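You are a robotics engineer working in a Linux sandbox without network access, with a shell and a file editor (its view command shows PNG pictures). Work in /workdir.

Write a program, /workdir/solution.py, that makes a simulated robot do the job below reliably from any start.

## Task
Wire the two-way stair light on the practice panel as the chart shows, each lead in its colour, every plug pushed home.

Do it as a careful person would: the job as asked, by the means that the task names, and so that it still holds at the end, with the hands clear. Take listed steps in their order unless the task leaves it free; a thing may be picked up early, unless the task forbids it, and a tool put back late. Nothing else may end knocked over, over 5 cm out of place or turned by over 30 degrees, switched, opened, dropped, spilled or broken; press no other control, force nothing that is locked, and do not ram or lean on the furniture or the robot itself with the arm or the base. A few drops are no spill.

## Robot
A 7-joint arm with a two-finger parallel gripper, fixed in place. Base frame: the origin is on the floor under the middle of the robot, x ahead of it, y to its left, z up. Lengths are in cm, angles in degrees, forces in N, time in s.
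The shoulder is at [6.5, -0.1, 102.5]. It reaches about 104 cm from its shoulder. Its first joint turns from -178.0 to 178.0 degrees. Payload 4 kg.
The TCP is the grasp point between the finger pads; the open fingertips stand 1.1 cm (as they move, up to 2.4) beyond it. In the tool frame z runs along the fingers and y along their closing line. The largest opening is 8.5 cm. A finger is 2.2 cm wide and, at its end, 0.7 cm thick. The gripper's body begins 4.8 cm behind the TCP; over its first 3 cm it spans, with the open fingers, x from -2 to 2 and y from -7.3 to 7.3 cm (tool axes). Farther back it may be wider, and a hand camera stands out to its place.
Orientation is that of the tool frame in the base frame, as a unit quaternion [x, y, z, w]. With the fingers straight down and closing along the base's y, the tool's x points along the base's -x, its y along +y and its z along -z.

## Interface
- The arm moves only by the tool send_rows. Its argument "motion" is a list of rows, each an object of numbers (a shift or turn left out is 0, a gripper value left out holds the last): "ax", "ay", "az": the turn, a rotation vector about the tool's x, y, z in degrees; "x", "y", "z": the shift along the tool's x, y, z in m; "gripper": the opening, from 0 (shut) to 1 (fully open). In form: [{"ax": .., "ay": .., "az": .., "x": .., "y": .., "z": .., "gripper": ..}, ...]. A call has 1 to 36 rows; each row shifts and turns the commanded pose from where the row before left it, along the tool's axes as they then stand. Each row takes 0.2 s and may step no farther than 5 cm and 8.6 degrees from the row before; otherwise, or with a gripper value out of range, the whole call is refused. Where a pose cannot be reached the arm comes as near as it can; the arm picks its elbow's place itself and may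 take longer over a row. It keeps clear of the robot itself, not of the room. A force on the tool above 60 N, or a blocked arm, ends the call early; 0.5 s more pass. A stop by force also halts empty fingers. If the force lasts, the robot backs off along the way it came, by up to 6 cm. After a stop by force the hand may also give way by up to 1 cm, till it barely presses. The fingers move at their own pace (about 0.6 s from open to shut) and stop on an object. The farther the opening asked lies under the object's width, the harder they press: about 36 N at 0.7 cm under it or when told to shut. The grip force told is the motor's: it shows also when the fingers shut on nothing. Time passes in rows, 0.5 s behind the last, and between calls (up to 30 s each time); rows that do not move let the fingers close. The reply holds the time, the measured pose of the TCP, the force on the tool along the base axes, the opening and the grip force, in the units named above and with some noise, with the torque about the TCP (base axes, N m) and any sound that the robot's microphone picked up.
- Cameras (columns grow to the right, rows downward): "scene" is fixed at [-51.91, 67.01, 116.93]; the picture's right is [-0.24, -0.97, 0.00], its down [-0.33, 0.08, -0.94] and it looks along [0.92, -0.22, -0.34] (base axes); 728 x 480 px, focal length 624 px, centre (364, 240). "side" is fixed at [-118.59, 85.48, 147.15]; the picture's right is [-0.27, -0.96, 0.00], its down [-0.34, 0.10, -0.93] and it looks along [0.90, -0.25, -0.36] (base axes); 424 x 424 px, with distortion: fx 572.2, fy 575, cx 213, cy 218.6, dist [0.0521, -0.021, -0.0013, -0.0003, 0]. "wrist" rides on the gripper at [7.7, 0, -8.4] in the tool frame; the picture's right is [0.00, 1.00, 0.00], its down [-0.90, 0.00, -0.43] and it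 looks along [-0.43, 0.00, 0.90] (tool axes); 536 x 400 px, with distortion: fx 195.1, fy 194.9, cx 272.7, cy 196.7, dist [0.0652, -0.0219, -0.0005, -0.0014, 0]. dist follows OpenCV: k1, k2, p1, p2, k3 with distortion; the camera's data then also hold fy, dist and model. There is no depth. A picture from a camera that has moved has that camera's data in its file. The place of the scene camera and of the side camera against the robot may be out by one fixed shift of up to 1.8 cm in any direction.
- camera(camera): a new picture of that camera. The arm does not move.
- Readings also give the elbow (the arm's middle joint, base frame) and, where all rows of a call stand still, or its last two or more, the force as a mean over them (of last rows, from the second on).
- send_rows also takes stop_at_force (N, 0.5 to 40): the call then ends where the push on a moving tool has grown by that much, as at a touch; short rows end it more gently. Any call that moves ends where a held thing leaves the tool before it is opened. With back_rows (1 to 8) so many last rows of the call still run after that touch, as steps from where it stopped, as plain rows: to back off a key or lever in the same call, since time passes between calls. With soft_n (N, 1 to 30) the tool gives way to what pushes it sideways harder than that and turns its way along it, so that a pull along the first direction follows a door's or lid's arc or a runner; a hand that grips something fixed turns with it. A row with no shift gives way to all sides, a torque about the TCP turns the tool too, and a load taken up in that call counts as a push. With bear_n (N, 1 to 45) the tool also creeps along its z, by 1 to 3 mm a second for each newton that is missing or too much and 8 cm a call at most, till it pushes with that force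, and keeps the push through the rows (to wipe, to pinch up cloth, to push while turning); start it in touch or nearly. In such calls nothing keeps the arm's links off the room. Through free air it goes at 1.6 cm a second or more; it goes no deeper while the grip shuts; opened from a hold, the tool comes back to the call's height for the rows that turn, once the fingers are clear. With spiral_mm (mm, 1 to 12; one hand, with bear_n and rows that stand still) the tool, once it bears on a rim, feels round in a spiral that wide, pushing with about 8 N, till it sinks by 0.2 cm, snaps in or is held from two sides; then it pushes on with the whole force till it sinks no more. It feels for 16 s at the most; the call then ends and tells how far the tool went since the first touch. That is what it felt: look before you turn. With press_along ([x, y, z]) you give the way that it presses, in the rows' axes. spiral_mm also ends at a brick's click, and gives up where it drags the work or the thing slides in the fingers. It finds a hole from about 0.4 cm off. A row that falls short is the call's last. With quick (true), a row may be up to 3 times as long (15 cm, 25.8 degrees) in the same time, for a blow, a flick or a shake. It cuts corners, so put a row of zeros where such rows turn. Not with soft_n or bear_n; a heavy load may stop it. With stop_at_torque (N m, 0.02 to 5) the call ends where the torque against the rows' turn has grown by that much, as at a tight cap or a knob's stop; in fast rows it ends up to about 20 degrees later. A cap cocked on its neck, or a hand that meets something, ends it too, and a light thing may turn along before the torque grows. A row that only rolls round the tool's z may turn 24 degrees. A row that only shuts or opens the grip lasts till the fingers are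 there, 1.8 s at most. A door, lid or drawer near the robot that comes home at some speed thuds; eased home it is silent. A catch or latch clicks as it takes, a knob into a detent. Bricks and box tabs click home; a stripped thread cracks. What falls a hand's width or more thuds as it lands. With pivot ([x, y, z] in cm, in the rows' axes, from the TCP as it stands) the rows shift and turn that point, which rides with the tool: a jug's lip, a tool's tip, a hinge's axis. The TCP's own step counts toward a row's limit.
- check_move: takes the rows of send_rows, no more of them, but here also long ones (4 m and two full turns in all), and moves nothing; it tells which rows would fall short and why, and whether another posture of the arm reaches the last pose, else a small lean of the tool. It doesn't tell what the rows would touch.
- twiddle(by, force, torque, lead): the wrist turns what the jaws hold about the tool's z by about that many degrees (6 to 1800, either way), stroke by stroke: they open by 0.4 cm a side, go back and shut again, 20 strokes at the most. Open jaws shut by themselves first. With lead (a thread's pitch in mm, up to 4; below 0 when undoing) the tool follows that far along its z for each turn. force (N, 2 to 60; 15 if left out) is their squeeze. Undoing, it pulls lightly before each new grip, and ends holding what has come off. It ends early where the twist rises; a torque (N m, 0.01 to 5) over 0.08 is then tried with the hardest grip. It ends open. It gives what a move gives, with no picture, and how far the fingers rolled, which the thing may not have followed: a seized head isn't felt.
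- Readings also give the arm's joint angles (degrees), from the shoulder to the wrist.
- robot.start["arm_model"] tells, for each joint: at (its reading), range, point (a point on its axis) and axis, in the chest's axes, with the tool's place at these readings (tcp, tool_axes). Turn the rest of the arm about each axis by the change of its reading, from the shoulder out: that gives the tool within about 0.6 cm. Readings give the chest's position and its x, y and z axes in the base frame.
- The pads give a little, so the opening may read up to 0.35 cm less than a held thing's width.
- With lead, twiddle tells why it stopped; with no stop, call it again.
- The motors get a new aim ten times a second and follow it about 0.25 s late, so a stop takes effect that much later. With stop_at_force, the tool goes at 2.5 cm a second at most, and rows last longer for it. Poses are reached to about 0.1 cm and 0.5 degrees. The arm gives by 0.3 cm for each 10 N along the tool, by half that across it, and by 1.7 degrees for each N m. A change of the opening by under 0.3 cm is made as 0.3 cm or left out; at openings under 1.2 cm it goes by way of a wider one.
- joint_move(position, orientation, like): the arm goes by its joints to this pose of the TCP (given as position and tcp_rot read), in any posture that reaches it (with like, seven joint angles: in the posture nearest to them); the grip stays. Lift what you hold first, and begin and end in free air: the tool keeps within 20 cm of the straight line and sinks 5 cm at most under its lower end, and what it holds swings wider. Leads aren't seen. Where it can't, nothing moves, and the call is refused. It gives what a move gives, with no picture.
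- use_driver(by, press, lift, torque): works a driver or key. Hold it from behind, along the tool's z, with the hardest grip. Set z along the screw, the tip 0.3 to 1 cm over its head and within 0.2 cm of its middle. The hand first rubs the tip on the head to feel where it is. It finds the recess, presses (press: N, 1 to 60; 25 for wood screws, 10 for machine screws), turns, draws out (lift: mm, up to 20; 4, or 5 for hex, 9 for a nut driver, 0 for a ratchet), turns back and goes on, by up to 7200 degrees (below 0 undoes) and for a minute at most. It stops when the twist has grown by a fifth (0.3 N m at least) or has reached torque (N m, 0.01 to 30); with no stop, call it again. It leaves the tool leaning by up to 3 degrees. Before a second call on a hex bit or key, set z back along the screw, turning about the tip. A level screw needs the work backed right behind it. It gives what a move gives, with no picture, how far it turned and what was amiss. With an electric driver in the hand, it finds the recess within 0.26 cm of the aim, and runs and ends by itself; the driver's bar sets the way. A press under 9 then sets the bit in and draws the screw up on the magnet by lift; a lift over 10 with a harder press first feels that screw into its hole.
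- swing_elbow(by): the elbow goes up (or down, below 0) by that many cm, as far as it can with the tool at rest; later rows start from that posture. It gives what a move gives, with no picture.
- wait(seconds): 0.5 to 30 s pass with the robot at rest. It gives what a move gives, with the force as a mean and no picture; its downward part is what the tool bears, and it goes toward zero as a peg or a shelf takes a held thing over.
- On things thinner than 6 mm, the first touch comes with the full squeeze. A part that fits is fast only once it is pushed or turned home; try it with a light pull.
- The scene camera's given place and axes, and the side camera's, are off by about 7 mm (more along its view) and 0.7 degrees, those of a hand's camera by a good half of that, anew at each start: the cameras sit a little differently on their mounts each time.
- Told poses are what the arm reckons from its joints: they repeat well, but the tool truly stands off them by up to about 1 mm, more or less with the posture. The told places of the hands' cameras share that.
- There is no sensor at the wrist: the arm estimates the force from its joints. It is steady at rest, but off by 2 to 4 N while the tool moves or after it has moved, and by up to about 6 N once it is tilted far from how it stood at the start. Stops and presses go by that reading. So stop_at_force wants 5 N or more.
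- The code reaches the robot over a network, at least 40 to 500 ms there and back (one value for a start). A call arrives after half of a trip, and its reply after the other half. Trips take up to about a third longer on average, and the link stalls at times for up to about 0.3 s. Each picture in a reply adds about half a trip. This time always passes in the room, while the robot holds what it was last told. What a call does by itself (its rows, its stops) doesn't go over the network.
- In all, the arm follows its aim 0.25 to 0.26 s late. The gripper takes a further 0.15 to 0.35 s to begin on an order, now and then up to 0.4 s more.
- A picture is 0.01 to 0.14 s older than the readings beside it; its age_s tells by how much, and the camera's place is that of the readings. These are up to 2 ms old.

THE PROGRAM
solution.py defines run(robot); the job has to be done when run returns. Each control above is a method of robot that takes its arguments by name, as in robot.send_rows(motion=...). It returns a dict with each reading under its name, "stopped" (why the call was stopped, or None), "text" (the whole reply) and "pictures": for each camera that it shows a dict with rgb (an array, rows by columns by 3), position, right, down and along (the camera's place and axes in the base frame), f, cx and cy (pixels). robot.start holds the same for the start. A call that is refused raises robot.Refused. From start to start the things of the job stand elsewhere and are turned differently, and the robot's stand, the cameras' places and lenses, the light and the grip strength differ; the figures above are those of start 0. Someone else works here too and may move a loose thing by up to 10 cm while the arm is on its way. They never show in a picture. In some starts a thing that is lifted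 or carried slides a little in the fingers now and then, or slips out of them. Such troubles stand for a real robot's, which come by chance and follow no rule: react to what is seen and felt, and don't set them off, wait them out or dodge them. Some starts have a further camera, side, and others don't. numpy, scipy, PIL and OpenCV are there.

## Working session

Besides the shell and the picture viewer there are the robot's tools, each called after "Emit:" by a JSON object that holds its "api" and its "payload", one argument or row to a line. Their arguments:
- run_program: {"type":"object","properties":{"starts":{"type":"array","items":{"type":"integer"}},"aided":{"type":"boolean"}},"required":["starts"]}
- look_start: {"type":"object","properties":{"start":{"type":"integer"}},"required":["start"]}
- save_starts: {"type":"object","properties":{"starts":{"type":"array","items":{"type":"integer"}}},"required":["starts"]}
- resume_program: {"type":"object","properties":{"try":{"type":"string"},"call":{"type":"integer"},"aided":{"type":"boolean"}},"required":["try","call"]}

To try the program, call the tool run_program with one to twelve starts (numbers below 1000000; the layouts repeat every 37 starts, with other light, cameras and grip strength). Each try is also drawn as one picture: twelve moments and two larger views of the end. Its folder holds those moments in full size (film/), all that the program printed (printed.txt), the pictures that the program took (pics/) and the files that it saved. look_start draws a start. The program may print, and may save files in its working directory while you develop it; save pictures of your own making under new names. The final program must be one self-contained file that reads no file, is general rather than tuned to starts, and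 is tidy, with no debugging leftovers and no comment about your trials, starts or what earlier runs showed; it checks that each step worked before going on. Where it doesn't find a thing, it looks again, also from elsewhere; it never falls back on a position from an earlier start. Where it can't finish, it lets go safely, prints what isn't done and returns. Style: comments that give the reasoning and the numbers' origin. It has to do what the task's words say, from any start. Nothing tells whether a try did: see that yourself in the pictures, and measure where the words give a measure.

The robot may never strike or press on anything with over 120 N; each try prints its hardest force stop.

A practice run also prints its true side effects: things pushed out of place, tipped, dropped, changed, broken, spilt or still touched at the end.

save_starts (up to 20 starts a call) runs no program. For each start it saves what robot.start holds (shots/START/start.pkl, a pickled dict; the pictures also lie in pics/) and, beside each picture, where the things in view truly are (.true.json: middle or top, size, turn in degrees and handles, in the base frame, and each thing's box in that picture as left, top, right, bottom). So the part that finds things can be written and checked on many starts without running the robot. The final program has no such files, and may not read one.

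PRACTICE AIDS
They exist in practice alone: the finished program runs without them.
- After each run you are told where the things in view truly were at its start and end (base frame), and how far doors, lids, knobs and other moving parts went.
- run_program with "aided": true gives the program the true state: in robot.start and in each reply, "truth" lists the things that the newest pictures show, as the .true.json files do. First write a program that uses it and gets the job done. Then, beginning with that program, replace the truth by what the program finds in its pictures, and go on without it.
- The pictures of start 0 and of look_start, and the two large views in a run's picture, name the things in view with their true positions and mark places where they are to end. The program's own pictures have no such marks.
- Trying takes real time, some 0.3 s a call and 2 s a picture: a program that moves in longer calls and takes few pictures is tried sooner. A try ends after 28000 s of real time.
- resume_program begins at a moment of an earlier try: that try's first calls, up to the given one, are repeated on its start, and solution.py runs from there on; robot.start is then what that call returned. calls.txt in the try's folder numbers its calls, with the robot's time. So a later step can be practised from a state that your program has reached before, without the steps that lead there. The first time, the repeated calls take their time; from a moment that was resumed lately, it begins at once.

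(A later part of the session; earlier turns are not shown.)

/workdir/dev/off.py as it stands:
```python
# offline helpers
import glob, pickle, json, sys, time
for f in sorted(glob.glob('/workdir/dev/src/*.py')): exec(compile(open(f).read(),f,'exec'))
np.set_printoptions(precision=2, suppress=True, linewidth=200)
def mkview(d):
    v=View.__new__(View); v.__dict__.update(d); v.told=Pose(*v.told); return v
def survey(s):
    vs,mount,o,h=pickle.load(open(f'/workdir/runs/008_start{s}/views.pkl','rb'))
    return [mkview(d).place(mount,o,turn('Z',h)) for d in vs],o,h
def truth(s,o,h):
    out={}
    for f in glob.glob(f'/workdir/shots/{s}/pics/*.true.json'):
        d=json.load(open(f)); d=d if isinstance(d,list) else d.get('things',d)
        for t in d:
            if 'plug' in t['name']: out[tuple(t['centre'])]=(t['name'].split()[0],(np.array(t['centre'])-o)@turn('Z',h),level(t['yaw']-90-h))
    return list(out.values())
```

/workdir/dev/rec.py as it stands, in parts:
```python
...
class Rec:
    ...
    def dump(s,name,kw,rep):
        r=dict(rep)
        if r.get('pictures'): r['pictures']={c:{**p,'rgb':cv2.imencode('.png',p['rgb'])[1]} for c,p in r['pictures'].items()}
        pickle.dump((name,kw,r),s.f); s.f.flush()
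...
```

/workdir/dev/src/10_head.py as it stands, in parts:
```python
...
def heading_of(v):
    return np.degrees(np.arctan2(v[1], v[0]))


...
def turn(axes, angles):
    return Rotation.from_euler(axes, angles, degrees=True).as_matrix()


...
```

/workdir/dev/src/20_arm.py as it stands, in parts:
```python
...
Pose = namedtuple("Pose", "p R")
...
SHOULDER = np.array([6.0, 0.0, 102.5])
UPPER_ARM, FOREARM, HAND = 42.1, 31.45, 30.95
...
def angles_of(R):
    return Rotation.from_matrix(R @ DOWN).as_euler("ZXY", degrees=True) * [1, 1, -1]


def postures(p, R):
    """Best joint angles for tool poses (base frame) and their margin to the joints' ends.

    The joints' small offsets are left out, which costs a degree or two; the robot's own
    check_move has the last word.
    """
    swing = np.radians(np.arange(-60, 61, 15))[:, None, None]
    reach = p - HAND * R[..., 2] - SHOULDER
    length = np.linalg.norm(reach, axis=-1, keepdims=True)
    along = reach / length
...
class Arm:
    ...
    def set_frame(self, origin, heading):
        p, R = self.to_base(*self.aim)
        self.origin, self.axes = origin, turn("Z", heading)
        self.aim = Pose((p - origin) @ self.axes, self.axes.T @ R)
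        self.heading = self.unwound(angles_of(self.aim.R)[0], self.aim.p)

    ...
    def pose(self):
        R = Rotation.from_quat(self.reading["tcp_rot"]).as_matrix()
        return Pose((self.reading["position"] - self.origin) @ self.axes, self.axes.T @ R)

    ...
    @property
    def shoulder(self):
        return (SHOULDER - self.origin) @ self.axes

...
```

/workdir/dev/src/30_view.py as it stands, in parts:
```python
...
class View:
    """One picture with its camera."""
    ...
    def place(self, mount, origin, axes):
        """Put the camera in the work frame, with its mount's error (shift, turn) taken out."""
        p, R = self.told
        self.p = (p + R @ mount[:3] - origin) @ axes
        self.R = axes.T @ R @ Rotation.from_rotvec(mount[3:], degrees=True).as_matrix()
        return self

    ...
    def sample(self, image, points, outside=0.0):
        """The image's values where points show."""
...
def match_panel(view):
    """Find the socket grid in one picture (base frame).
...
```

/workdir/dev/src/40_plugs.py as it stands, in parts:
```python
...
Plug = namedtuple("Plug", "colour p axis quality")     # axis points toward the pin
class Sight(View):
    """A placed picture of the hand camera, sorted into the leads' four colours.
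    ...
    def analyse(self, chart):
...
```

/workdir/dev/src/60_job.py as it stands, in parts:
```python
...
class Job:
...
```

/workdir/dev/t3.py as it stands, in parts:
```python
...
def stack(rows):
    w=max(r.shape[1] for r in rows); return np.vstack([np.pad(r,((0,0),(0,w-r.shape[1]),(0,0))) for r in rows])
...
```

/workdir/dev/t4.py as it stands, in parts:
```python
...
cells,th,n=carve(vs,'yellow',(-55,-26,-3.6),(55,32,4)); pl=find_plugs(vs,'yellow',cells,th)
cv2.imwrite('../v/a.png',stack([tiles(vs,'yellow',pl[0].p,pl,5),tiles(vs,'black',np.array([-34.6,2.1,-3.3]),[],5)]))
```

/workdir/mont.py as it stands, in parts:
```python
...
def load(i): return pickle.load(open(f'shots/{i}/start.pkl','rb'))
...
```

Emit:
{"api": "run_program", "payload": {
  "starts": [14,5,9,20]
}}

```text
start 14: the program ran to its end; ended at 42 s after 29 calls; force stops 1, the hardest at 60 N; side effects: none; picture: runs/009_start14/film.png
truly, at the start (base frame, cm): red patch lead middle [32.1, 61.5, 74.3]; red patch plug middle [23.4, 59.7, 74.6], turned -65.0 degrees; red patch plug middle [25.1, 56.1, 74.6], turned -65.0 degrees; red patch lead middle [19.8, 54.0, 74.3]; red patch plug middle [13.1, 50.4, 74.6], turned -67.0 degrees; red patch plug middle [14.6, 46.7, 74.6], turned -67.0 degrees; red patch lead middle [80.2, 13.6, 74.3]; red patch plug middle [71.6, 11.7, 74.6], turned -64.0 degrees; red patch plug middle [73.3, 8.1, 74.6], turned -64.0 degrees; yellow patch lead middle [28.1, 37.4, 74.3]; yellow patch plug middle [31.8, 29.9, 74.6], turned 40.0 degrees; yellow patch plug middle [34.8, 32.5, 74.6], turned 40.0 degrees; yellow patch lead middle [47.4, 14.6, 74.3]; yellow patch plug middle [43.3, 21.8, 74.6], turned -137.0 degrees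; yellow patch plug middle [40.4, 19.1, 74.6], turned -137.0 degrees; black patch lead middle [27.8, 48.7, 74.3]
truly, at the end (base frame, cm): red patch lead middle [32.1, 61.5, 74.3]; red patch plug middle [23.4, 59.7, 74.6], turned -65.0 degrees; red patch plug middle [25.1, 56.1, 74.6], turned -65.0 degrees; red patch lead middle [19.8, 54.0, 74.3]; red patch plug middle [13.1, 50.4, 74.6], turned -67.0 degrees; red patch plug middle [14.6, 46.7, 74.6], turned -67.0 degrees; red patch lead middle [80.2, 13.6, 74.3]; red patch plug middle [71.6, 11.7, 74.6], turned -64.0 degrees; red patch plug middle [73.3, 8.1, 74.6], turned -64.0 degrees; yellow patch lead middle [28.1, 37.4, 74.3]; yellow patch plug middle [31.8, 29.9, 74.6], turned 40.0 degrees; yellow patch plug middle [34.8, 32.5, 74.6], turned 40.0 degrees; yellow patch lead middle [47.4, 14.6, 74.3]; yellow patch plug middle [43.3, 21.8, 74.6], turned -137.0 degrees; yellow patch plug middle [40.4, 19.1, 74.6], turned -137.0 degrees; black patch lead middle [27.8, 48.7, 74.3]
CRASH

start 5: the program ran to its end; ended at 49 s after 37 calls; force stops 0; side effects: none; picture: runs/009_start5/film.png
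truly, at the start (base frame, cm): red patch lead middle [25.0, 62.1, 74.3]; red patch plug middle [16.2, 60.9, 74.6], turned -69.0 degrees; red patch plug middle [17.7, 57.2, 74.6], turned -69.0 degrees; red patch lead middle [22.9, 82.1, 74.3]; red patch plug middle [17.0, 75.5, 74.6], turned -29.0 degrees; red patch plug middle [20.5, 73.6, 74.6], turned -29.0 degrees; red patch lead middle [73.9, 21.2, 74.3]; red patch plug middle [66.5, 16.4, 74.6], turned -44.0 degrees; red patch plug middle [69.4, 13.6, 74.6], turned -44.0 degrees; yellow patch lead middle [24.9, 43.7, 74.3]; yellow patch plug middle [28.6, 36.2, 74.6], turned 40.0 degrees; yellow patch plug middle [31.6, 38.8, 74.6], turned 40.0 degrees; yellow patch lead middle [51.2, 15.2, 74.3]; yellow patch plug middle [48.2, 22.9, 74.6], turned -145.0 degrees; yellow patch plug middle [44.9, 20.7, 74.6], turned -145.0 degrees; black patch lead middle [35.2, 64.8, 74.3]
truly, at the end (base frame, cm): red patch lead middle [25.0, 62.1, 74.3]; red patch plug middle [16.2, 60.9, 74.6], turned -69.0 degrees; red patch plug middle [17.7, 57.2, 74.6], turned -69.0 degrees; red patch lead middle [22.9, 82.1, 74.3]; red patch plug middle [17.0, 75.5, 74.6], turned -29.0 degrees; red patch plug middle [20.5, 73.6, 74.6], turned -29.0 degrees; red patch lead middle [73.9, 21.2, 74.3]; red patch plug middle [66.5, 16.4, 74.6], turned -44.0 degrees; red patch plug middle [69.4, 13.6, 74.6], turned -44.0 degrees; yellow patch lead middle [24.9, 43.7, 74.3]; yellow patch plug middle [28.6, 36.2, 74.6], turned 40.0 degrees; yellow patch plug middle [31.6, 38.8, 74.6], turned 40.0 degrees; yellow patch lead middle [51.2, 15.2, 74.3]; yellow patch plug middle [48.2, 22.9, 74.6], turned -145.0 degrees; yellow patch plug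 middle [44.9, 20.7, 74.6], turned -145.0 degrees; black patch lead middle [35.2, 64.8, 74.3]
CRASH

start 9: the program ran to its end; ended at 1943 s after 908 calls; force stops 0; side effects: pressed on room door with the arm or base; picture: runs/009_start9/film.png
truly, at the start (base frame, cm): red patch lead middle [23.3, 54.8, 74.4]; red patch plug middle [19.9, 47.0, 74.7], turned -10.0 degrees; red patch plug middle [22.9, 45.8, 74.6], turned -13.0 degrees; red patch lead middle [17.9, 56.6, 74.6]; red patch plug middle [9.8, 58.2, 74.9], turned 71.0 degrees; red patch plug middle [9.5, 55.9, 74.7], turned 101.0 degrees; red patch lead middle [79.3, 8.9, 74.3]; red patch plug middle [71.3, 5.3, 74.6], turned -54.0 degrees; red patch plug middle [73.2, 2.6, 74.6], turned -57.0 degrees; yellow patch lead middle [27.9, 24.1, 74.3]; yellow patch plug middle [31.3, 16.6, 74.6], turned 39.0 degrees; yellow patch plug middle [34.5, 19.1, 74.6], turned 39.0 degrees; yellow patch lead middle [47.2, 8.2, 74.3]; yellow patch plug middle [41.9, 14.6, 74.6], turned -126.0 degrees; yellow patch plug middle [39.5, 11.4, 74.6], turned -126.0 degrees; black patch lead middle [29.4, 42.4, 74.3]
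truly, at the end (base frame, cm): red patch lead middle [44.4, 38.2, 87.4]; red patch plug middle [40.6, 39.6, 79.2], turned -118.0 degrees; red patch plug middle [45.8, 34.4, 79.2], turned -13.0 degrees; red patch lead middle [46.9, 30.5, 86.7]; red patch plug middle [51.0, 29.1, 79.2], turned -36.0 degrees; red patch plug middle [42.9, 31.4, 79.2], turned 40.0 degrees; red patch lead middle [60.0, 22.7, 87.4]; red patch plug middle [56.3, 23.9, 79.2], turned -34.0 degrees; red patch plug middle [61.5, 18.6, 79.2], turned 0.0 degrees; yellow patch lead middle [51.7, 24.9, 86.1]; yellow patch plug middle [53.3, 20.9, 79.2], turned -70.0 degrees; yellow patch plug middle [48.1, 26.1, 79.2], turned -17.0 degrees; yellow patch lead middle [51.9, 11.6, 80.5]; yellow patch plug middle [49.8, 13.0, 74.6], turned 60.0 degrees; yellow patch plug middle [50.4, 17.9, 79.2], turned -85.0 degrees; black patch lead middle [49.5, 27.7, 87.0]
not done: ['switch A 2']

start 20: the program ran to its end; ended at 1657 s after 851 calls; force stops 1, the hardest at 66 N; side effects: none; picture: runs/009_start20/film.png
truly, at the start (base frame, cm): red patch lead middle [41.9, 58.1, 74.3]; red patch plug middle [33.5, 55.5, 74.6], turned -60.0 degrees; red patch plug middle [35.5, 52.0, 74.6], turned -60.0 degrees; red patch lead middle [27.6, 59.2, 74.3]; red patch plug middle [21.0, 53.3, 74.6], turned -35.0 degrees; red patch plug middle [24.3, 51.0, 74.6], turned -35.0 degrees; red patch lead middle [90.7, 16.7, 74.3]; red patch plug middle [85.1, 9.8, 74.6], turned -26.0 degrees; red patch plug middle [88.7, 8.1, 74.6], turned -26.0 degrees; yellow patch lead middle [42.0, 36.6, 74.3]; yellow patch plug middle [45.0, 28.8, 74.6], turned 36.0 degrees; yellow patch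 plug middle [48.2, 31.2, 74.6], turned 36.0 degrees; yellow patch lead middle [66.4, 9.0, 74.3]; yellow patch plug middle [63.6, 16.8, 74.6], turned -146.0 degrees; yellow patch plug middle [60.3, 14.6, 74.6], turned -146.0 degrees; black patch lead middle [46.2, 53.0, 74.3]
truly, at the end (base frame, cm): red patch lead middle [56.8, 51.0, 81.8]; red patch plug middle [48.7, 49.4, 75.6], turned -90.0 degrees; red patch plug middle [54.7, 46.7, 79.2], turned -89.0 degrees; red patch lead middle [27.6, 59.2, 74.3]; red patch plug middle [21.0, 53.3, 74.6], turned -35.0 degrees; red patch plug middle [24.3, 51.0, 74.6], turned -35.0 degrees; red patch lead middle [68.6, 31.1, 83.5]; red patch plug middle [70.4, 31.0, 79.2], turned -47.0 degrees; red patch plug middle [65.2, 36.2, 79.2], turned 0.0 degrees; yellow patch lead middle [63.7, 29.9, 86.0]; yellow patch plug middle [59.3, 30.3, 79.2], turned -24.0 degrees; yellow patch plug middle [64.5, 25.0, 79.3], turned -7.0 degrees; yellow patch lead middle [66.2, 31.7, 86.0]; yellow patch plug middle [67.5, 28.0, 79.2], turned -87.0 degrees; yellow patch plug middle [62.2, 33.2, 79.2], turned -47.0 degrees; black patch lead middle [59.1, 33.4, 83.1]
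not done: ['fuse IN', 'lamp L', 'fuse OUT']
```

```bash
cd /workdir; for s in 14 5; do echo == $s; tail -12 runs/009_start$s/out.txt | cut -c1-220; grep -n -i 'force\|60 N' runs/009_start$s/out.txt | cut -c1-250; done; echo; grep '^@' runs/009_start9/out.txt | grep -v 'refit\|found\|gripped' | cut -c1-150 | head -70
```

```text
== 14
    sights += self.look_at(TABLE_AREAS[0], 3, 32) + self.look_at(TABLE_AREAS[2], 3, 32)
                                                    ~~~~~~~~~~~~^^^^^^^^^^^^^^^^^^^^^^^
  File "solution.py", line 1192, in look_at
    if self.travel(Pose(poses.p[i], poses.R[i])):
       ~~~~~~~~~~~^^^^^^^^^^^^^^^^^^^^^^^^^^^^^^
  File "solution.py", line 1149, in travel
    arm.move(way, step=4.5)
    ~~~~~~~~^^^^^^^^^^^^^^^
  File "solution.py", line 274, in move
    raise Trouble("the arm was stopped: " + stopped)
<run_path>.Trouble: the arm was stopped: stopped in row 11: the force on the tool passed its limit at 60 N (the readings are from after the stop); the commanded pose is now the measured one

29:  #29 send_ 11  t 42.2 p [66.09, -8.31, 85.48] F [3.5, 1.5, 1.1] w 2.81 q [-56, 96, -102, 62, 50, 79, 72] stopped in row 11: the force on the tool passed its limit at 60 N (the readings are from a
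48:<run_path>.Trouble: the arm was stopped: stopped in row 11: the force on the tool passed its limit at 60 N (the readings are from after the stop); the commanded pose is now the measured one
== 5
    sights += self.look_at(TABLE_AREAS[0], 3, 32) + self.look_at(TABLE_AREAS[2], 3, 32)
                                                    ~~~~~~~~~~~~^^^^^^^^^^^^^^^^^^^^^^^
  File "solution.py", line 1192, in look_at
    if self.travel(Pose(poses.p[i], poses.R[i])):
       ~~~~~~~~~~~^^^^^^^^^^^^^^^^^^^^^^^^^^^^^^
  File "solution.py", line 1149, in travel
    arm.move(way, step=4.5)
    ~~~~~~~~^^^^^^^^^^^^^^^
  File "solution.py", line 274, in move
    raise Trouble("the arm was stopped: " + stopped)
<run_path>.Trouble: the arm was stopped: stopped in row 14: the arm was blocked (forearm on something outside); the commanded pose is now the measured one


@33 46s all [r[31.2  1.8 -3.3][-0.15 -0.99  0.  ] q0.88 | r[-48.3  -5.9  -3.3][-0.52 -0.85 -0.  ] q0.86 | r[34.3  1.2 -3.3][-0.16 -0.99  0.01] q0.94 |
@45 69s plan c4.8 r[-31.7  -3.9  -3.3][ 0.54 -0.84  0.  ] q0.83 a64 d0.5 m0 pick[123.  -0. -26.] -> fuse IN [-6.3  2.3  4.8] [120.  -0.  64.] n7
@54 102s pushed 24 [-0.16  0.28 -1.95] heard: snap
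@78 130s plan c2.1 r[-11.6  -2.3   0.9][ 0.35 -0.9  -0.25] q0.87 a64 d0.8 m0 pick[111.  -0. -12.] -> supply L [-15.7   2.6   4.8] [60.  0. 64.] n5
@86 152s pushed 24 [ 0.06  0.12 -1.65] heard: snap
@118 188s plan c10.8 r[31.1  1.7 -3.3][-0.17 -0.99  0.  ] q0.89 a90 d0.5 m0 pick[80.  0. -0.] -> None [30.1 -8.8 -1.2] [75.  0. -0.] n4
@139 220s plan c7.0 r[30.  -8.9 -3.3][-0.16 -0.99  0.  ] q0.88 a64 d0.5 m0 pick[ 81.   0. -26.] -> switch B C [7.8 2.1 4.8] [100.   0.  64.] n7
@148 268s pushed 24 [-0.05  0.36 -1.63] heard: snap
@182 316s plan c2.5 r[11.2  0.1  0.9][-0.14 -0.95 -0.28] q0.90 a64 d0.8 m0 pick[ 81.   0. -10.] -> lamp L [14.8  2.4  4.8] [90.  0. 64.] n5
@190 336s pushed 24 [ 0.    0.1  -1.64] heard: snap
@221 382s trouble the arm was stopped: stopped in row 11: the arm was blocked (forearm on something outside); the commanded pose is now the measured o
@234 401s trouble the arm was stopped: stopped in row 27: the arm was blocked (forearm on something outside); the commanded pose is now the measured o
@284 443s plan c10.9 r[-47.7  -6.2  -3.3][-0.74 -0.67  0.  ] q0.88 a48 d0.5 m0 pick[ 42.   0. -42.] -> switch A C [0.4 2.2 5.4] [100.   0.  48.] n7
@293 483s pushed 24 [-0.05  0.64 -1.72] heard: snap
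@334 534s plan c4.2 r[3.3 0.7 0.8][-0.11 -0.97 -0.2 ] q0.90 a64 d0.5 m0 pick[ 84.   0. -14.] -> fuse OUT [-6.  -1.6  4.8] [130.   0.  64.] n5
@354 565s pushed 24 [-0.18  0.26 -1.63] heard: snap
@368 588s plan c14.3 y[ -4.6 -14.7  -3.3][ 0.99 -0.11  0.  ] q0.84 a64 d0.5 m0 pick[174.  -0. -26.] -> switch A 1 [ 1.1 -1.9  4.8] [120.  -0.  64.] n7
@376 614s pushed 24 [-0.1   0.26 -1.69] heard: snap
@390 635s plan c2.4 y[-4.8 -5.9  1.2][ 0.27 -0.75 -0.61] q0.83 a64 d1.1 m0 pick[110.  -0.  11.] -> switch B 1 [ 7.9 -1.4  4.8] [110.   0.  64.] n5
@398 668s pushed 24 [ 0.03  0.05 -1.2 ] 
@399 677s pushed 40 [ 0.07  0.2  -1.58] 
@399 677s trouble the plug did not go home
@432 716s plan c1.1 y[7.4 0.  1.2][ 0.03  0.03 -1.  ] q0.70 a64 d1.1 m0 pick[115.  -2.  65.] -> switch B 1 [ 7.9 -1.4  4.8] [110.   0.  64.] n5
@440 741s pushed 24 [ 0.12 -0.17 -0.81] 
@441 749s pushed 40 [ 0.04  0.   -1.3 ] heard: snap
@476 787s plan c32.3 y[  3.8 -12.6  -3.3][-0.99 -0.15  0.  ] q0.85 a64 d0.5 m0 pick[  8.   0. -26.] -> switch A 2 [-1.9 -5.3  4.8] [30. -0. 64.] n7
@488 823s pushed 24 [ 0.02  0.   -1.05] 
@489 839s pushed 40 [ 0.04  0.01 -1.22] 
@489 839s trouble the plug did not go home
@504 857s plan c4.1 y[ 6.3 -7.9 -0.3][0.1  0.12 0.99] q0.94 a135 d0.5 m0 pick[-83.  -7. -39.] -> None [  7.4 -13.   -1.1] [180.   0.  45.] n4
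@526 908s plan c12.4 y[ 8.6 -9.5 -3.3][0.63 0.78 0.  ] q0.91 a64 d0.5 m0 pick[-129.   -0.  -26.] -> switch B 2 [ 9.  -5.6  4.8] [140.   0.  64.] n7
@542 962s pushed 24 [-0.33  0.25 -1.89] heard: snap
@552 980s trouble the arm was stopped: stopped in row 26: the arm was blocked (arm near the robot's body); the commanded pose is now the measured one
@575 1005s trouble no way to take the plug
@589 1025s trouble no way to take the plug
@603 1045s trouble no way to take the plug
@617 1067s trouble no way to take the plug
@631 1088s trouble no way to take the plug
@676 1127s plan c3.0 b[-28.8 -13.8  -3.3][-0.3  -0.95  0.  ] q0.79 a64 d0.5 m0 pick[ 72.   0. -26.] -> supply N [-16.2  -1.6   4.8] [50.  0. 64.] n5
@684 1158s pushed 24 [ 0.35  0.37 -1.68] heard: snap
@718 1185s ways [99. 99. 99.]
@718 1194s plan c3.8 b[-23.8 -10.9  -3.3][-0.38 -0.92  0.  ] q0.85 a64 d0.5 m0 pick[ 68.   0. -26.] -> lamp N [16.4 -1.4  4.8] [140.   0.  64.] n5
@730 1237s pushed 24 [-0.38  0.3  -1.26] 
@731 1248s pushed 40 [-0.57  0.45 -1.26] 
@731 1248s trouble the plug did not go home
@808 1334s plan c1.8 b[14.8 -0.1  1.2][-0.01 -0.02 -1.  ] q0.67 a64 d1.1 m0 pick[146.   1.  64.] -> lamp N [16.  -1.   4.8] [140.   0.  64.] n5
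@816 1367s pushed 24 [ 0.17 -0.11 -1.15] 
@817 1383s pushed 40 [-0.28  0.25 -2.17] heard: snap
@824 1393s trouble the arm was stopped: stopped in row 14: the arm was blocked (hand on something outside); the commanded pose is now the measured one
@838 1417s plan c8.7 g[ 23.6 -11.3  -3.3][-0.81 -0.58  0.  ] q0.90 a64 d0.5 m0 pick[ 36.   0. -26.] -> lamp E [16.7 -5.3  4.8] [150.   0.  64.] n5
@846 1449s pushed 24 [-0.42  0.25 -1.63] heard: snap
@853 1458s trouble the arm was stopped: stopped in row 14: the arm was blocked (forearm on something outside); the commanded pose is now the measured 
@867 1471s plan c10.1 g[19.5 -8.6 -3.3][ 0.14 -0.99 -0.  ] q0.89 a135 d0.5 m0 pick[98. -0. 45.] -> None [ 22.  -10.4  -1.1] [90.  0. 45.] n4
@881 1491s trouble the arm was stopped: stopped in row 14: the arm was blocked (forearm on something outside); the commanded pose is now the measured 
@895 1514s plan c9.0 g[22.  -9.3 -3.3][ 0.3  -0.95  0.  ] q0.85 a72 d0.5 m0 pick[108.  -0. -18.] -> supply E [-13.2  -5.6   4.5] [140.   0.  72.] n5
@903 1559s pushed 24 [-0.31  0.33 -1.19] 
@904 1571s pushed 40 [-0.49  0.45 -1.57] heard: snap
```

View /workdir/runs/009_start9/film.png

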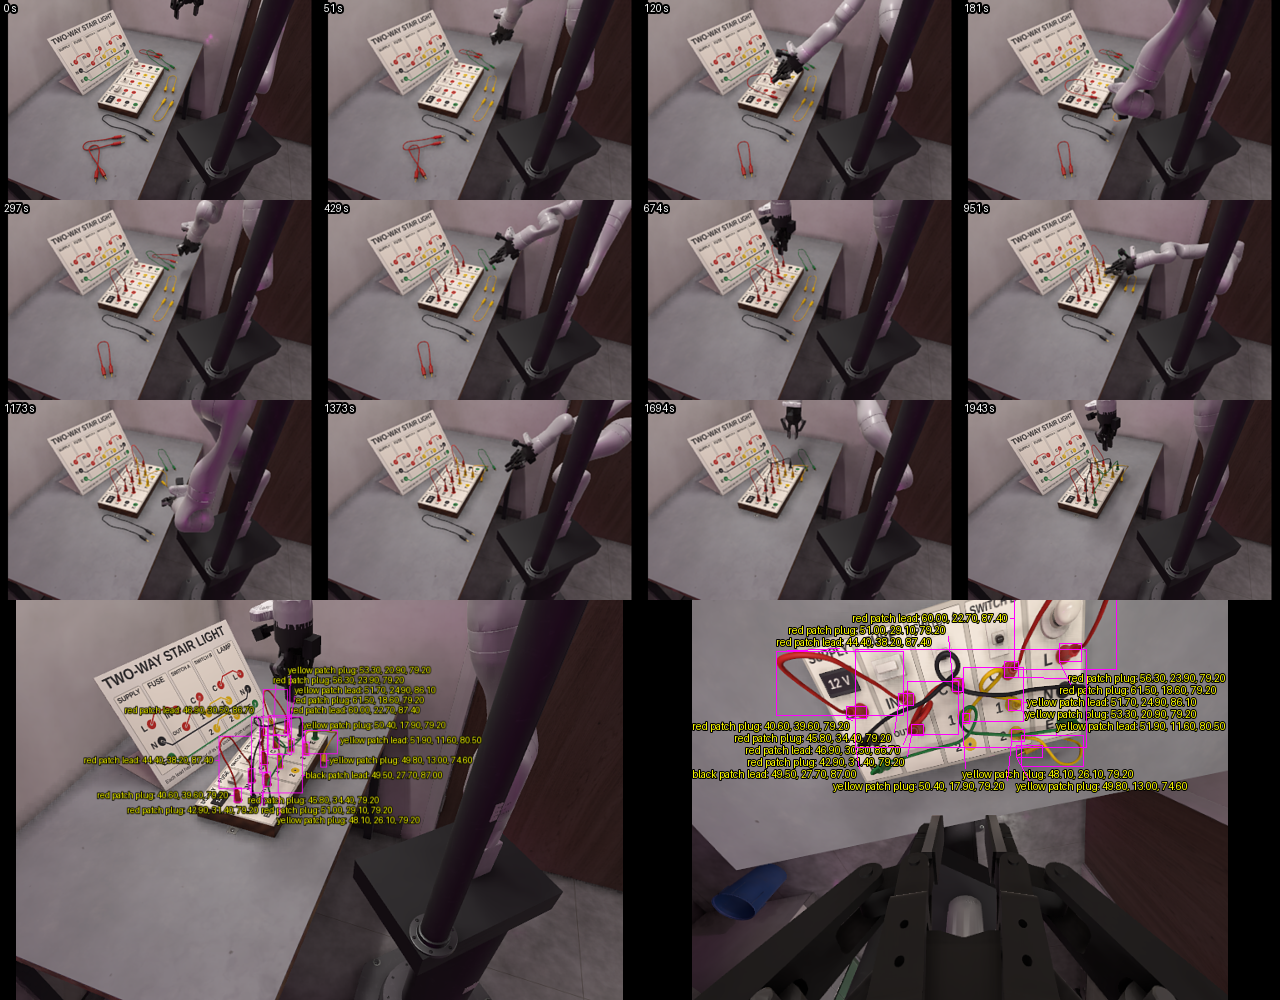

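```bash
cd /workdir/dev; cat >> off.py <<'EOF'
def records(d):
    f=open(f'/workdir/runs/{d}/rec.pkl','rb'); out=[]
    while True:
        try: out.append(pickle.load(f))
        except EOFError: return out
def loadlook(d,n):
    L=pickle.load(open(f'/workdir/runs/{d}/look{n:03d}.pkl','rb'))
    class Rb: pass
    rb=Rb(); rb.start=L['reading']; job=Job(rb); job.arm.set_frame(L['origin'],heading_of(L['axes'][:,0])); job.chart=Pose(*L['chart']); job.seated=list(L['seated']); job.clutter=L['clutter']; job.mount=L['mount']
    job.loose={c:[Plug(*p) for p in l] for c,l in L['loose'].items()}
    vs=[]
    for d in L['views']:
        v=Sight.__new__(Sight); v.__dict__.update(d); v.rgb=cv2.imdecode(d['rgb'],1); v.told=Pose(*v.told); vs.append(v.analyse(job.chart))
    return job,vs,L
def frame(s):
    st=pickle.load(open(f'/workdir/shots/{s}/start.pkl','rb')); m=match_panel(View(st['pictures']['wrist'])); o=m.origin.copy(); o[2]=78; return o,turn('Z',round(m.heading/45)*45),st
EOF
cat > t7.py <<'EOF'
from off import *
for s in (14,5,9,20):
    o,A,_=frame(s); R=records(f'009_start{s}'); print(s,'shoulder',(SHOULDER-o)@A)
    for n,(name,kw,r) in enumerate(R):
        if r.get('stopped') and ('blocked' in r['stopped'] or 'limit' in r['stopped']):
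            T=Rotation.from_quat(r['tcp_rot']).as_matrix(); p=np.array(r['position'])
            print('  ',n,'tcp',((p-o)@A).round(),'wrist',((p-HAND*T[:,2]-o)@A).round(),'elbow',((np.array(r['elbow'])-o)@A).round(),angles_of(A.T@T).round(),np.round(r['joint angles']),r['stopped'][18:75])
tiles=[]
xs,ys=np.meshgrid(np.arange(-80,80,.6),np.arange(60,-40,-.6)); G=np.stack([xs,ys,0*xs-4],-1)
for s in range(27):
    o,A,st=frame(s); v=View(st['pictures']['wrist']).place(np.zeros(6),o,A); im=v.sample(v.rgb,G)[...,::-1].copy()
    for x in (-60,-50,50,60): im[::4,int((x+80)/.6)]=(0,255,255)
    im[int(80/.6),::4]=(0,255,255); cv2.putText(im,str(s),(3,14),0,.5,(255,255,0),1); tiles.append(im)
tiles+=[0*im]*3
cv2.imwrite('../v/a.png',np.vstack([np.hstack(tiles[i:i+6]) for i in range(0,30,6)]))
EOF
python t7.py
```

```text
14 shoulder [ -5.87 -53.37  24.5 ]
   29 tcp [ 42. -17.   7.] wrist [ 55. -39.  25.] elbow [ 35. -62.  21.] [120.  -0.  54.] [ -56.   96. -102.   62.   50.   79.   72.]  the force on the tool passed its limit at 60 N (the read
5 shoulder [ -1.19 -58.39  24.5 ]
   37 tcp [ 43. -19.   9.] wrist [ 55. -39.  30.] elbow [ 36. -60.  44.] [120.   0.  49.] [-46.  63. -43.  72. -12.  60. 102.]  the arm was blocked (forearm on something outside); the 
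9 shoulder [-11.06 -47.89  24.5 ]
   221 tcp [ 45. -28.   9.] wrist [ 56. -52.  25.] elbow [ 28. -64.  18.] [114.  -1.  58.] [ -65.   99. -114.   48.   55.   96.   82.]  the arm was blocked (forearm on something outside); the 
   223 tcp [ 46. -30.  10.] wrist [ 57. -54.  27.] elbow [ 28. -64.  20.] [114.  -1.  58.] [ -65.   96. -114.   42.   54.  101.   84.] the arm was blocked; the commanded pose is now the measur
   234 tcp [ 44. -15.   9.] wrist [ 54. -26.  36.] elbow [ 26. -39.  42.] [133.  -0.  30.] [-31.  66. -16.  36. -14.  90. 113.]  the arm was blocked (forearm on something outside); the 
   236 tcp [ 43. -16.  12.] wrist [ 54. -28.  39.] elbow [ 26. -40.  43.] [133.   1.  31.] [-32.  64. -16.  36. -14.  93. 112.] the arm was blocked (forearm on something outside); the c
   552 tcp [-10. -15.  14.] wrist [-28. -21.  39.] elbow [-21. -38.  64.] [20. -0. 38.] [ -95.  -19. -164.  126.   44.   50. -129.]  the arm was blocked (arm near the robot's body); the com
   824 tcp [ 38. -26.   9.] wrist [ 56. -44.  26.] elbow [ 29. -59.  33.] [134.   0.  56.] [-59.  79. -60.  48.   8.  95. 110.]  the arm was blocked (hand on something outside); the com
   826 tcp [ 38. -28.  11.] wrist [ 56. -46.  28.] elbow [ 28. -59.  34.] [134.   0.  57.] [-60.  78. -60.  45.   8. 100. 111.] the arm was blocked (forearm on something outside); the c
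   853 tcp [ 38. -26.   9.] wrist [ 56. -45.  25.] elbow [ 29. -61.  27.] [134.  -1.  57.] [-61.  87. -81.  46.  26.  99. 102.]  the arm was blocked (forearm on something outside); the 
   855 tcp [ 39. -28.  10.] wrist [ 57. -46.  26.] elbow [ 29. -60.  28.] [134.  -1.  57.] [-61.  86. -81.  42.  26. 103. 104.] the arm was blocked (forearm on something outside); the c
   881 tcp [ 37. -23.   9.] wrist [ 55. -41.  26.] elbow [ 29. -60.  24.] [135.  -1.  56.] [-60.  91. -93.  52.  37.  98.  94.]  the arm was blocked (forearm on something outside); the 
   883 tcp [ 37. -25.  11.] wrist [ 55. -44.  28.] elbow [ 29. -61.  26.] [135.  -1.  56.] [-61.  89. -93.  49.  35. 101.  95.] the arm was blocked; the commanded pose is now the measur
20 shoulder [-16.   -63.91  24.5 ]
   804 tcp [15. -7.  1.] wrist [ 16. -38.   2.] elbow [  5. -28.  30.] [92.  0. 89.] [  15.   82.   28.  103.   33. -108.  -21.]  the force on the tool passed its limit at 66 N (the read
```

View /workdir/v/a.png

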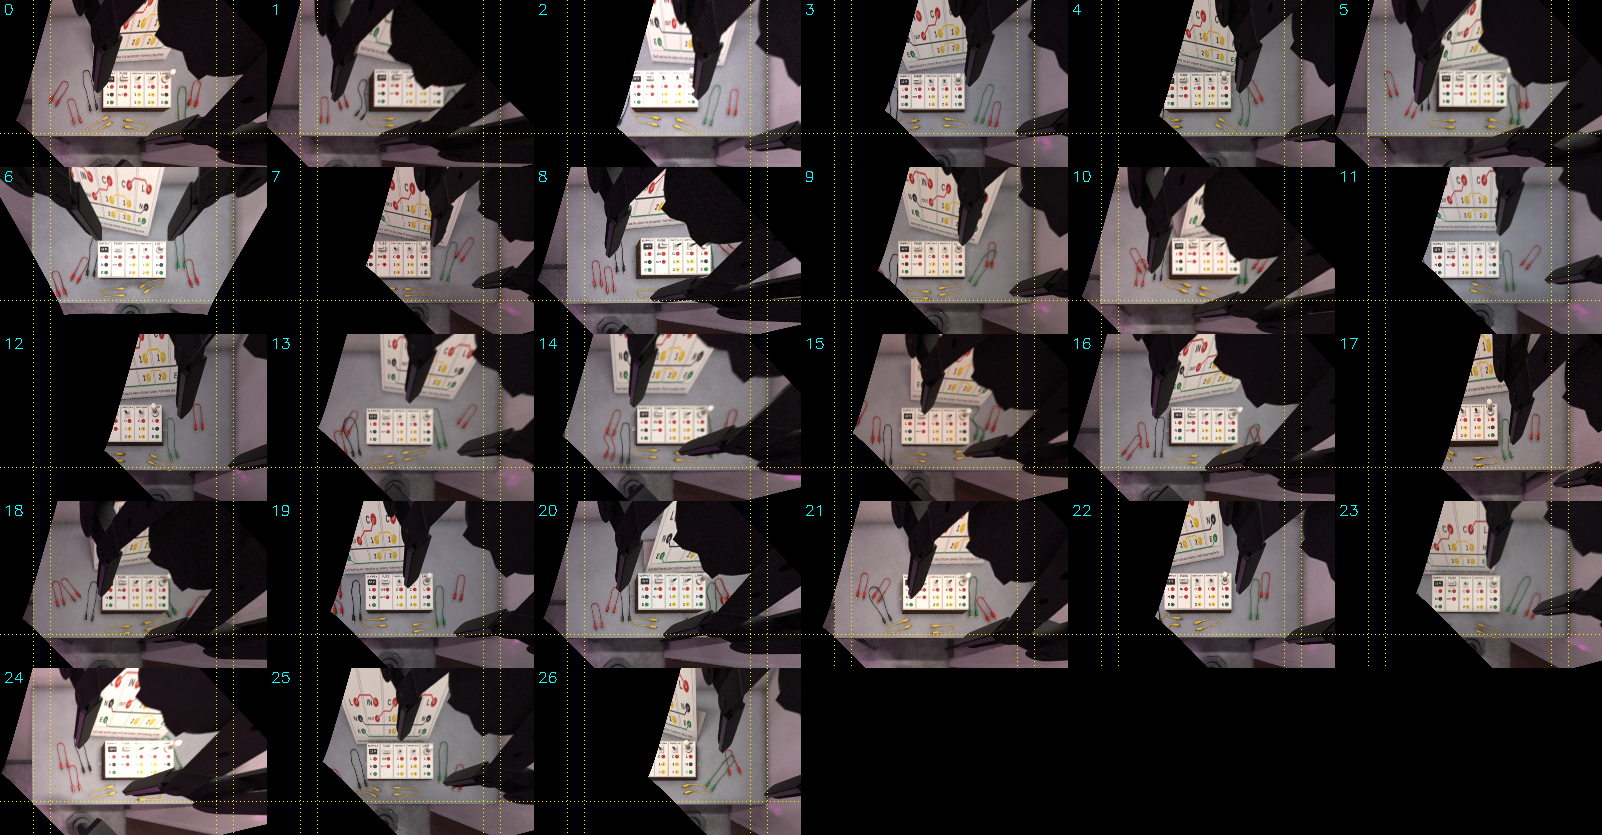

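```bash
cd /workdir; cat > lg.sh <<'EOF'
#!/bin/bash
# lg.sh run from to [pattern to drop]
awk -v a=${2:-0} -v b=${3:-9999} '/^@/{n=substr($1,2)+0; if(n>=a&&n<=b)print} /^Trace|Error/{print}' /workdir/runs/$1/out.txt | grep -v "${4:-refit\|gripped}" | sed -E 's/ +/ /g; s/\[ /[/g; s/ \]/]/g; s/^(@[0-9]+) [0-9]+s/\1/; s/; the commanded.*//; s/the arm was stopped: stopped //; s/-0\. /0 /g; s/\. / /g; s/\.\]/]/g' | cut -c1-${W:-210}
EOF
chmod +x lg.sh; ./lg.sh 009_start20 34 560
```

```text
@41 all [r[32.7 -0.3 -3.3][0.34 -0.94 0] q0.88 | r[-39.4 -14.2 -3.3][0.15 -0.99 0] q0.88 | r[36.4 1 -3.3][0.33 -0.94 0] q0.91 | r[-36 -4.5 -3.3][-0.26 -0.96 0] q0.85 | r[-32.2 -5.6 -3.3][-0.26 -0.96 0] q0.90 | 
@53 found [fuse IN | supply L] [-32.2 -5.56 -3.33] [r[-39.4 -14.3 -3.3][0.17 -0.98 0] q0.93 | r[-36 -4.6 -3.3][-0.25 -0.97 0] q0.88 | r[-32.2 -5.6 -3.3][-0.26 -0.97 0] q0.88 | r[-43.3 -15 -3.3][0.18 -0.98 0] q0
@53 plan c5.5 r[-32.2 -5.6 -3.3][-0.26 -0.97 0] q0.88 a72 d0.5 m0 pick[75 0 -18] -> supply L [-16.2 2.6 4.5] [50 0 72] n7
@61 pushed 24 [0.03 0.03 -1.11] 
@62 pushed 40 [0.56 0.54 -1.75] heard: snap
@76 found [fuse IN] [-14.8 -9 -1] [r[-21 1.7 -2.3][-0.25 -0.8 -0.55] q0.92 | r[-43.4 -14.9 -3.3][0.14 -0.99 -0] q0.96 | r[-39.4 -14.2 -3.3][0.14 -0.99 -0] q0.96]
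@93 found [fuse IN] [-21.04 1.71 -2.33] [r[-43.3 -14.9 -3.3][0.15 -0.99 -0] q0.97 | r[-39.4 -14.2 -3.3][0.14 -0.99 -0] q0.97 | r[-21 1.8 -2.1][-0.25 -0.8 -0.54] q0.93]
@93 trouble no way to take the plug
@107 found [fuse IN] [-21.04 1.71 -2.33] [r[-21 1.8 -2][-0.26 -0.8 -0.54] q0.92]
@107 trouble no way to take the plug
@126 found [fuse IN] [-21.04 1.71 -2.33] [r[-43.3 -14.9 -3.3][0.15 -0.99 0] q0.97 | r[-39.4 -14.3 -3.3][0.15 -0.99 -0] q0.97 | r[-21 1.8 -2.2][-0.25 -0.79 -0.56] q0.91]
@126 trouble no way to take the plug
@140 found [fuse IN] [-21.04 1.71 -2.33] [r[-21.1 1.8 -1.9][-0.27 -0.85 -0.44] q0.85]
@140 trouble no way to take the plug
@159 found [fuse IN] [-21.04 1.71 -2.33] [r[-43.3 -14.9 -3.3][0.14 -0.99 -0] q0.98 | r[-39.4 -14.2 -3.3][0.15 -0.99 -0] q0.97 | r[-21 1.8 -2.2][-0.25 -0.79 -0.56] q0.92]
@159 trouble no way to take the plug
@173 found [fuse IN] [-21.04 1.71 -2.33] [r[-21 1.8 -2.2][-0.24 -0.79 -0.57] q0.93]
@173 trouble no way to take the plug
@192 found [fuse IN] [-21.04 1.71 -2.33] [r[-43.3 -14.9 -3.3][0.14 -0.99 -0] q0.97 | r[-39.4 -14.2 -3.3][0.15 -0.99 -0] q0.96 | r[-21 1.8 -2.2][-0.25 -0.8 -0.55] q0.92]
@192 trouble no way to take the plug
@206 found [fuse IN] [-21.04 1.71 -2.33] [r[-21 1.8 -2.2][-0.25 -0.79 -0.57] q0.92]
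@206 trouble no way to take the plug
@220 found [switch B C | lamp L] [32.67 -0.33 -3.33] [r[36.5 1 -3.3][0.33 -0.94 0] q0.90 | r[32.7 -0.3 -3.3][0.33 -0.94 0] q0.88]
@220 plan c8.1 r[32.7 -0.3 -3.3][0.33 -0.94 0] q0.88 a135 d0.5 m0 pick[109 0 45] -> None [27.3 -17.7 -1.1] [150 0 45] n4
@241 found [switch B C | lamp L] [25.96 -16.98 -3.14] [r[32.7 -3.6 -3.3][0.97 0.24 -0] q0.98 | r[26.8 -17.7 -3.3][0.71 -0.7 0] q0.92]
@241 plan c4.6 r[26.8 -17.7 -3.3][0.71 -0.7 0] q0.92 a64 d0.5 m0 pick[135 0 -26] -> switch B C [7.4 2.1 4.8] [90 0 64] n7
@249 pushed 24 [0.04 0.24 -1.45] heard: snap
@263 found [lamp L] [7.4 -9 -1] [r[11 -1.4 1.1][-0.22 -0.92 -0.33] q0.91]
@263 plan c2.5 r[11 -1.4 1.1][-0.22 -0.92 -0.33] q0.91 a72 d1.1 m0 pick[77 0 1] -> lamp L [15.6 2.9 4.5] [120 0 72] n5
@271 pushed 24 [0.06 -0.03 -1.2] 
@272 pushed 40 [0.03 0.02 -1.23] 
@272 trouble the plug did not go home
@286 found [lamp L] [7.4 -9 -1] [r[14.8 4.2 1.4][0 0.02 -1] q0.76]
@298 found [lamp L] [14.78 4.22 1.38] [r[14.8 4.3 1.3][-0.02 0 -1] q0.77]
@298 plan c0.7 r[14.8 4.3 1.3][-0.02 0 -1] q0.77 a64 d1.1 m0 pick[81 1 64] -> lamp L [14.5 2.7 4.8] [80 0 64] n5
@306 pushed 24 [-0.67 0.23 0.11] 
@306 trouble the plug did not go home
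@320 found [lamp L] [14.78 4.22 1.38] [r[14.8 0.3 0.7][0.28 -0.96 -0] q0.93]
@320 plan c9.5 r[14.8 0.3 0.7][0.28 -0.96 -0] q0.93 a90 d0.5 m0 pick[106 0 0] -> None [2.2 -11 -1.2] [0 0 -0] n4
@322 plan c9.5 r[14.8 0.3 0.7][0.28 -0.96 -0] q0.93 a90 d0.5 m1 pick[-74 0 -0] -> None [2.2 -11 -1.2] [180 0 0] n4
@324 plan c10.7 r[14.8 0.3 0.7][0.28 -0.96 -0] q0.93 a90 d0.5 m0 pick[106 0 0] -> None [4.2 -11 -1.2] [0 0 -0] n4
@326 plan c10.7 r[14.8 0.3 0.7][0.28 -0.96 -0] q0.93 a90 d0.5 m1 pick[-74 0 -0] -> None [4.2 -11 -1.2] [180 0 0] n4
@328 plan c31.6 r[14.8 0.3 0.7][0.28 -0.96 -0] q0.93 a90 d0.5 m0 pick[106 0 0] -> None [9.8 -11 -1.2] [180 0 -0] n4
@330 plan c31.6 r[14.8 0.3 0.7][0.28 -0.96 -0] q0.93 a90 d0.5 m1 pick[-74 0 -0] -> None [9.8 -11 -1.2] [0 0 0] n4
@332 trouble no way to take the plug
@346 found [lamp L] [14.78 4.22 1.38] [r[14.8 0.3 0.7][0.26 -0.97 -0] q0.95]
@346 plan c12.4 r[14.8 0.3 0.7][0.26 -0.97 -0] q0.95 a90 d0.5 m0 pick[105 0 0] -> None [2.2 -11 -1.2] [0 0 -0] n4
@348 plan c12.4 r[14.8 0.3 0.7][0.26 -0.97 -0] q0.95 a90 d0.5 m1 pick[-75 0 -0] -> None [2.2 -11 -1.2] [180 0 0] n4
@350 plan c13.6 r[14.8 0.3 0.7][0.26 -0.97 -0] q0.95 a90 d0.5 m0 pick[105 0 0] -> None [4.2 -11 -1.2] [0 0 -0] n4
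@352 plan c13.6 r[14.8 0.3 0.7][0.26 -0.97 -0] q0.95 a90 d0.5 m1 pick[-75 0 -0] -> None [4.2 -11 -1.2] [180 0 0] n4
@354 plan c34.8 r[14.8 0.3 0.7][0.26 -0.97 -0] q0.95 a90 d0.5 m0 pick[105 0 0] -> None [9.8 -11 -1.2] [180 0 -0] n4
@356 plan c34.8 r[14.8 0.3 0.7][0.26 -0.97 -0] q0.95 a90 d0.5 m1 pick[-75 0 -0] -> None [9.8 -11 -1.2] [0 0 0] n4
@358 trouble no way to take the plug
@372 found [lamp L] [14.78 4.22 1.38] [r[14.8 0.3 0.7][0.27 -0.96 -0] q0.93]
@372 plan c11.8 r[14.8 0.3 0.7][0.27 -0.96 -0] q0.93 a90 d0.5 m0 pick[106 0 0] -> None [2.2 -11 -1.2] [0 0 -0] n4
@374 plan c11.8 r[14.8 0.3 0.7][0.27 -0.96 -0] q0.93 a90 d0.5 m1 pick[-74 0 -0] -> None [2.2 -11 -1.2] [180 0 0] n4
@376 plan c13.3 r[14.8 0.3 0.7][0.27 -0.96 -0] q0.93 a90 d0.5 m0 pick[106 0 0] -> None [4.2 -11 -1.2] [0 0 -0] n4
@378 plan c13.3 r[14.8 0.3 0.7][0.27 -0.96 -0] q0.93 a90 d0.5 m1 pick[-74 0 -0] -> None [4.2 -11 -1.2] [180 0 0] n4
@380 plan c38.3 r[14.8 0.3 0.7][0.27 -0.96 -0] q0.93 a90 d0.5 m0 pick[106 0 0] -> None [9.8 -11 -1.2] [180 0 -0] n4
@382 plan c38.3 r[14.8 0.3 0.7][0.27 -0.96 -0] q0.93 a90 d0.5 m1 pick[-74 0 -0] -> None [9.8 -11 -1.2] [0 0 0] n4
@384 trouble no way to take the plug
@398 found [lamp L] [14.78 4.22 1.38] [r[14.9 0.2 0.7][0.25 -0.97 -0] q0.96]
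@398 plan c14.5 r[14.9 0.2 0.7][0.25 -0.97 -0] q0.96 a90 d0.5 m0 pick[105 0 0] -> None [2.2 -11 -1.2] [0 0 -0] n4
@400 plan c14.5 r[14.9 0.2 0.7][0.25 -0.97 -0] q0.96 a90 d0.5 m1 pick[-75 0 -0] -> None [2.2 -11 -1.2] [180 0 0] n4
@402 plan c15.9 r[14.9 0.2 0.7][0.25 -0.97 -0] q0.96 a90 d0.5 m0 pick[105 0 0] -> None [4.2 -11 -1.2] [0 0 -0] n4
@404 plan c15.9 r[14.9 0.2 0.7][0.25 -0.97 -0] q0.96 a90 d0.5 m1 pick[-75 0 -0] -> None [4.2 -11 -1.2] [180 0 0] n4
@406 plan c41.2 r[14.9 0.2 0.7][0.25 -0.97 -0] q0.96 a90 d0.5 m0 pick[105 0 0] -> None [9.8 -11 -1.2] [180 0 -0] n4
@408 plan c41.2 r[14.9 0.2 0.7][0.25 -0.97 -0] q0.96 a90 d0.5 m1 pick[-75 0 -0] -> None [9.8 -11 -1.2] [0 0 0] n4
@410 trouble no way to take the plug
@424 found [lamp L] [14.78 4.22 1.38] [r[14.8 0.3 0.7][0.28 -0.96 -0] q0.93]
@424 plan c14.0 r[14.8 0.3 0.7][0.28 -0.96 -0] q0.93 a90 d0.5 m0 pick[106 0 0] -> None [2.2 -11 -1.2] [0 0 -0] n4
@426 plan c14.0 r[14.8 0.3 0.7][0.28 -0.96 -0] q0.93 a90 d0.5 m1 pick[-74 0 -0] -> None [2.2 -11 -1.2] [180 0 0] n4
@428 plan c15.7 r[14.8 0.3 0.7][0.28 -0.96 -0] q0.93 a90 d0.5 m0 pick[106 0 0] -> None [4.2 -11 -1.2] [0 0 -0] n4
@430 plan c15.7 r[14.8 0.3 0.7][0.28 -0.96 -0] q0.93 a90 d0.5 m1 pick[-74 0 -0] -> None [4.2 -11 -1.2] [180 0 0] n4
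@432 plan c44.7 r[14.8 0.3 0.7][0.28 -0.96 -0] q0.93 a90 d0.5 m0 pick[106 0 0] -> None [9.8 -11 -1.2] [180 0 -0] n4
@434 plan c44.7 r[14.8 0.3 0.7][0.28 -0.96 -0] q0.93 a90 d0.5 m1 pick[-74 0 -0] -> None [9.8 -11 -1.2] [0 0 0] n4
@436 trouble no way to take the plug
@450 found [switch A C | fuse OUT] [14.8 0.29 0.68] [r[14.8 0.3 0.7][0.26 -0.96 -0] q0.94]
@450 plan c10.6 r[14.8 0.3 0.7][0.26 -0.96 -0] q0.94 a135 d0.5 m0 pick[105 0 45] -> None [7 -16 -1.1] [135 0 45] n4
@475 found [switch A C | fuse OUT] [5.97 -14.97 -3.09] [r[5.7 -13.2 -2.6][-0.14 -0.88 -0.46] q0.93]
@475 plan c1.2 r[5.7 -13.2 -2.6][-0.14 -0.88 -0.46] q0.93 a64 d1.1 m0 pick[87 11 2] -> switch A C [0 2.7 4.8] [90 0 64] n7
@483 pushed 24 [0.03 0.01 -1.11] 
@484 pushed 40 [0.03 0.04 -1.13] 
@484 trouble the plug did not go home
@498 found [switch A C | fuse OUT] [5.97 -14.97 -3.09] [r[0 4.2 1.2][-0.01 0.03 -1] q0.77]
@518 found [switch A C | fuse OUT] [-0.01 4.22 1.21] [r[0 4.2 1.2][0 0.03 -1] q0.78 | r[-21 2.1 -2.2][-0.3 -0.74 -0.61] q0.59]
@518 plan c1.3 r[0 4.2 1.2][0 0.03 -1] q0.78 a64 d0.8 m0 pick[94 0 66] -> switch A C [0 2.4 4.8] [90 0 64] n7
@526 pushed 24 [0.68 0.06 0.04] 
@526 trouble the plug did not go home
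@540 found [switch A C | fuse OUT] [-0.01 4.22 1.21] [r[3.8 -5.1 0.7][0.77 -0.64 -0] q0.89 | r[-20.6 3.8 -2.5][0.31 0.95 -0.01] q0.60]
@552 found [switch A C | fuse OUT] [0.02 4.23 1.22] [r[3.7 -5 0.7][0.76 -0.65 -0] q0.86]
```

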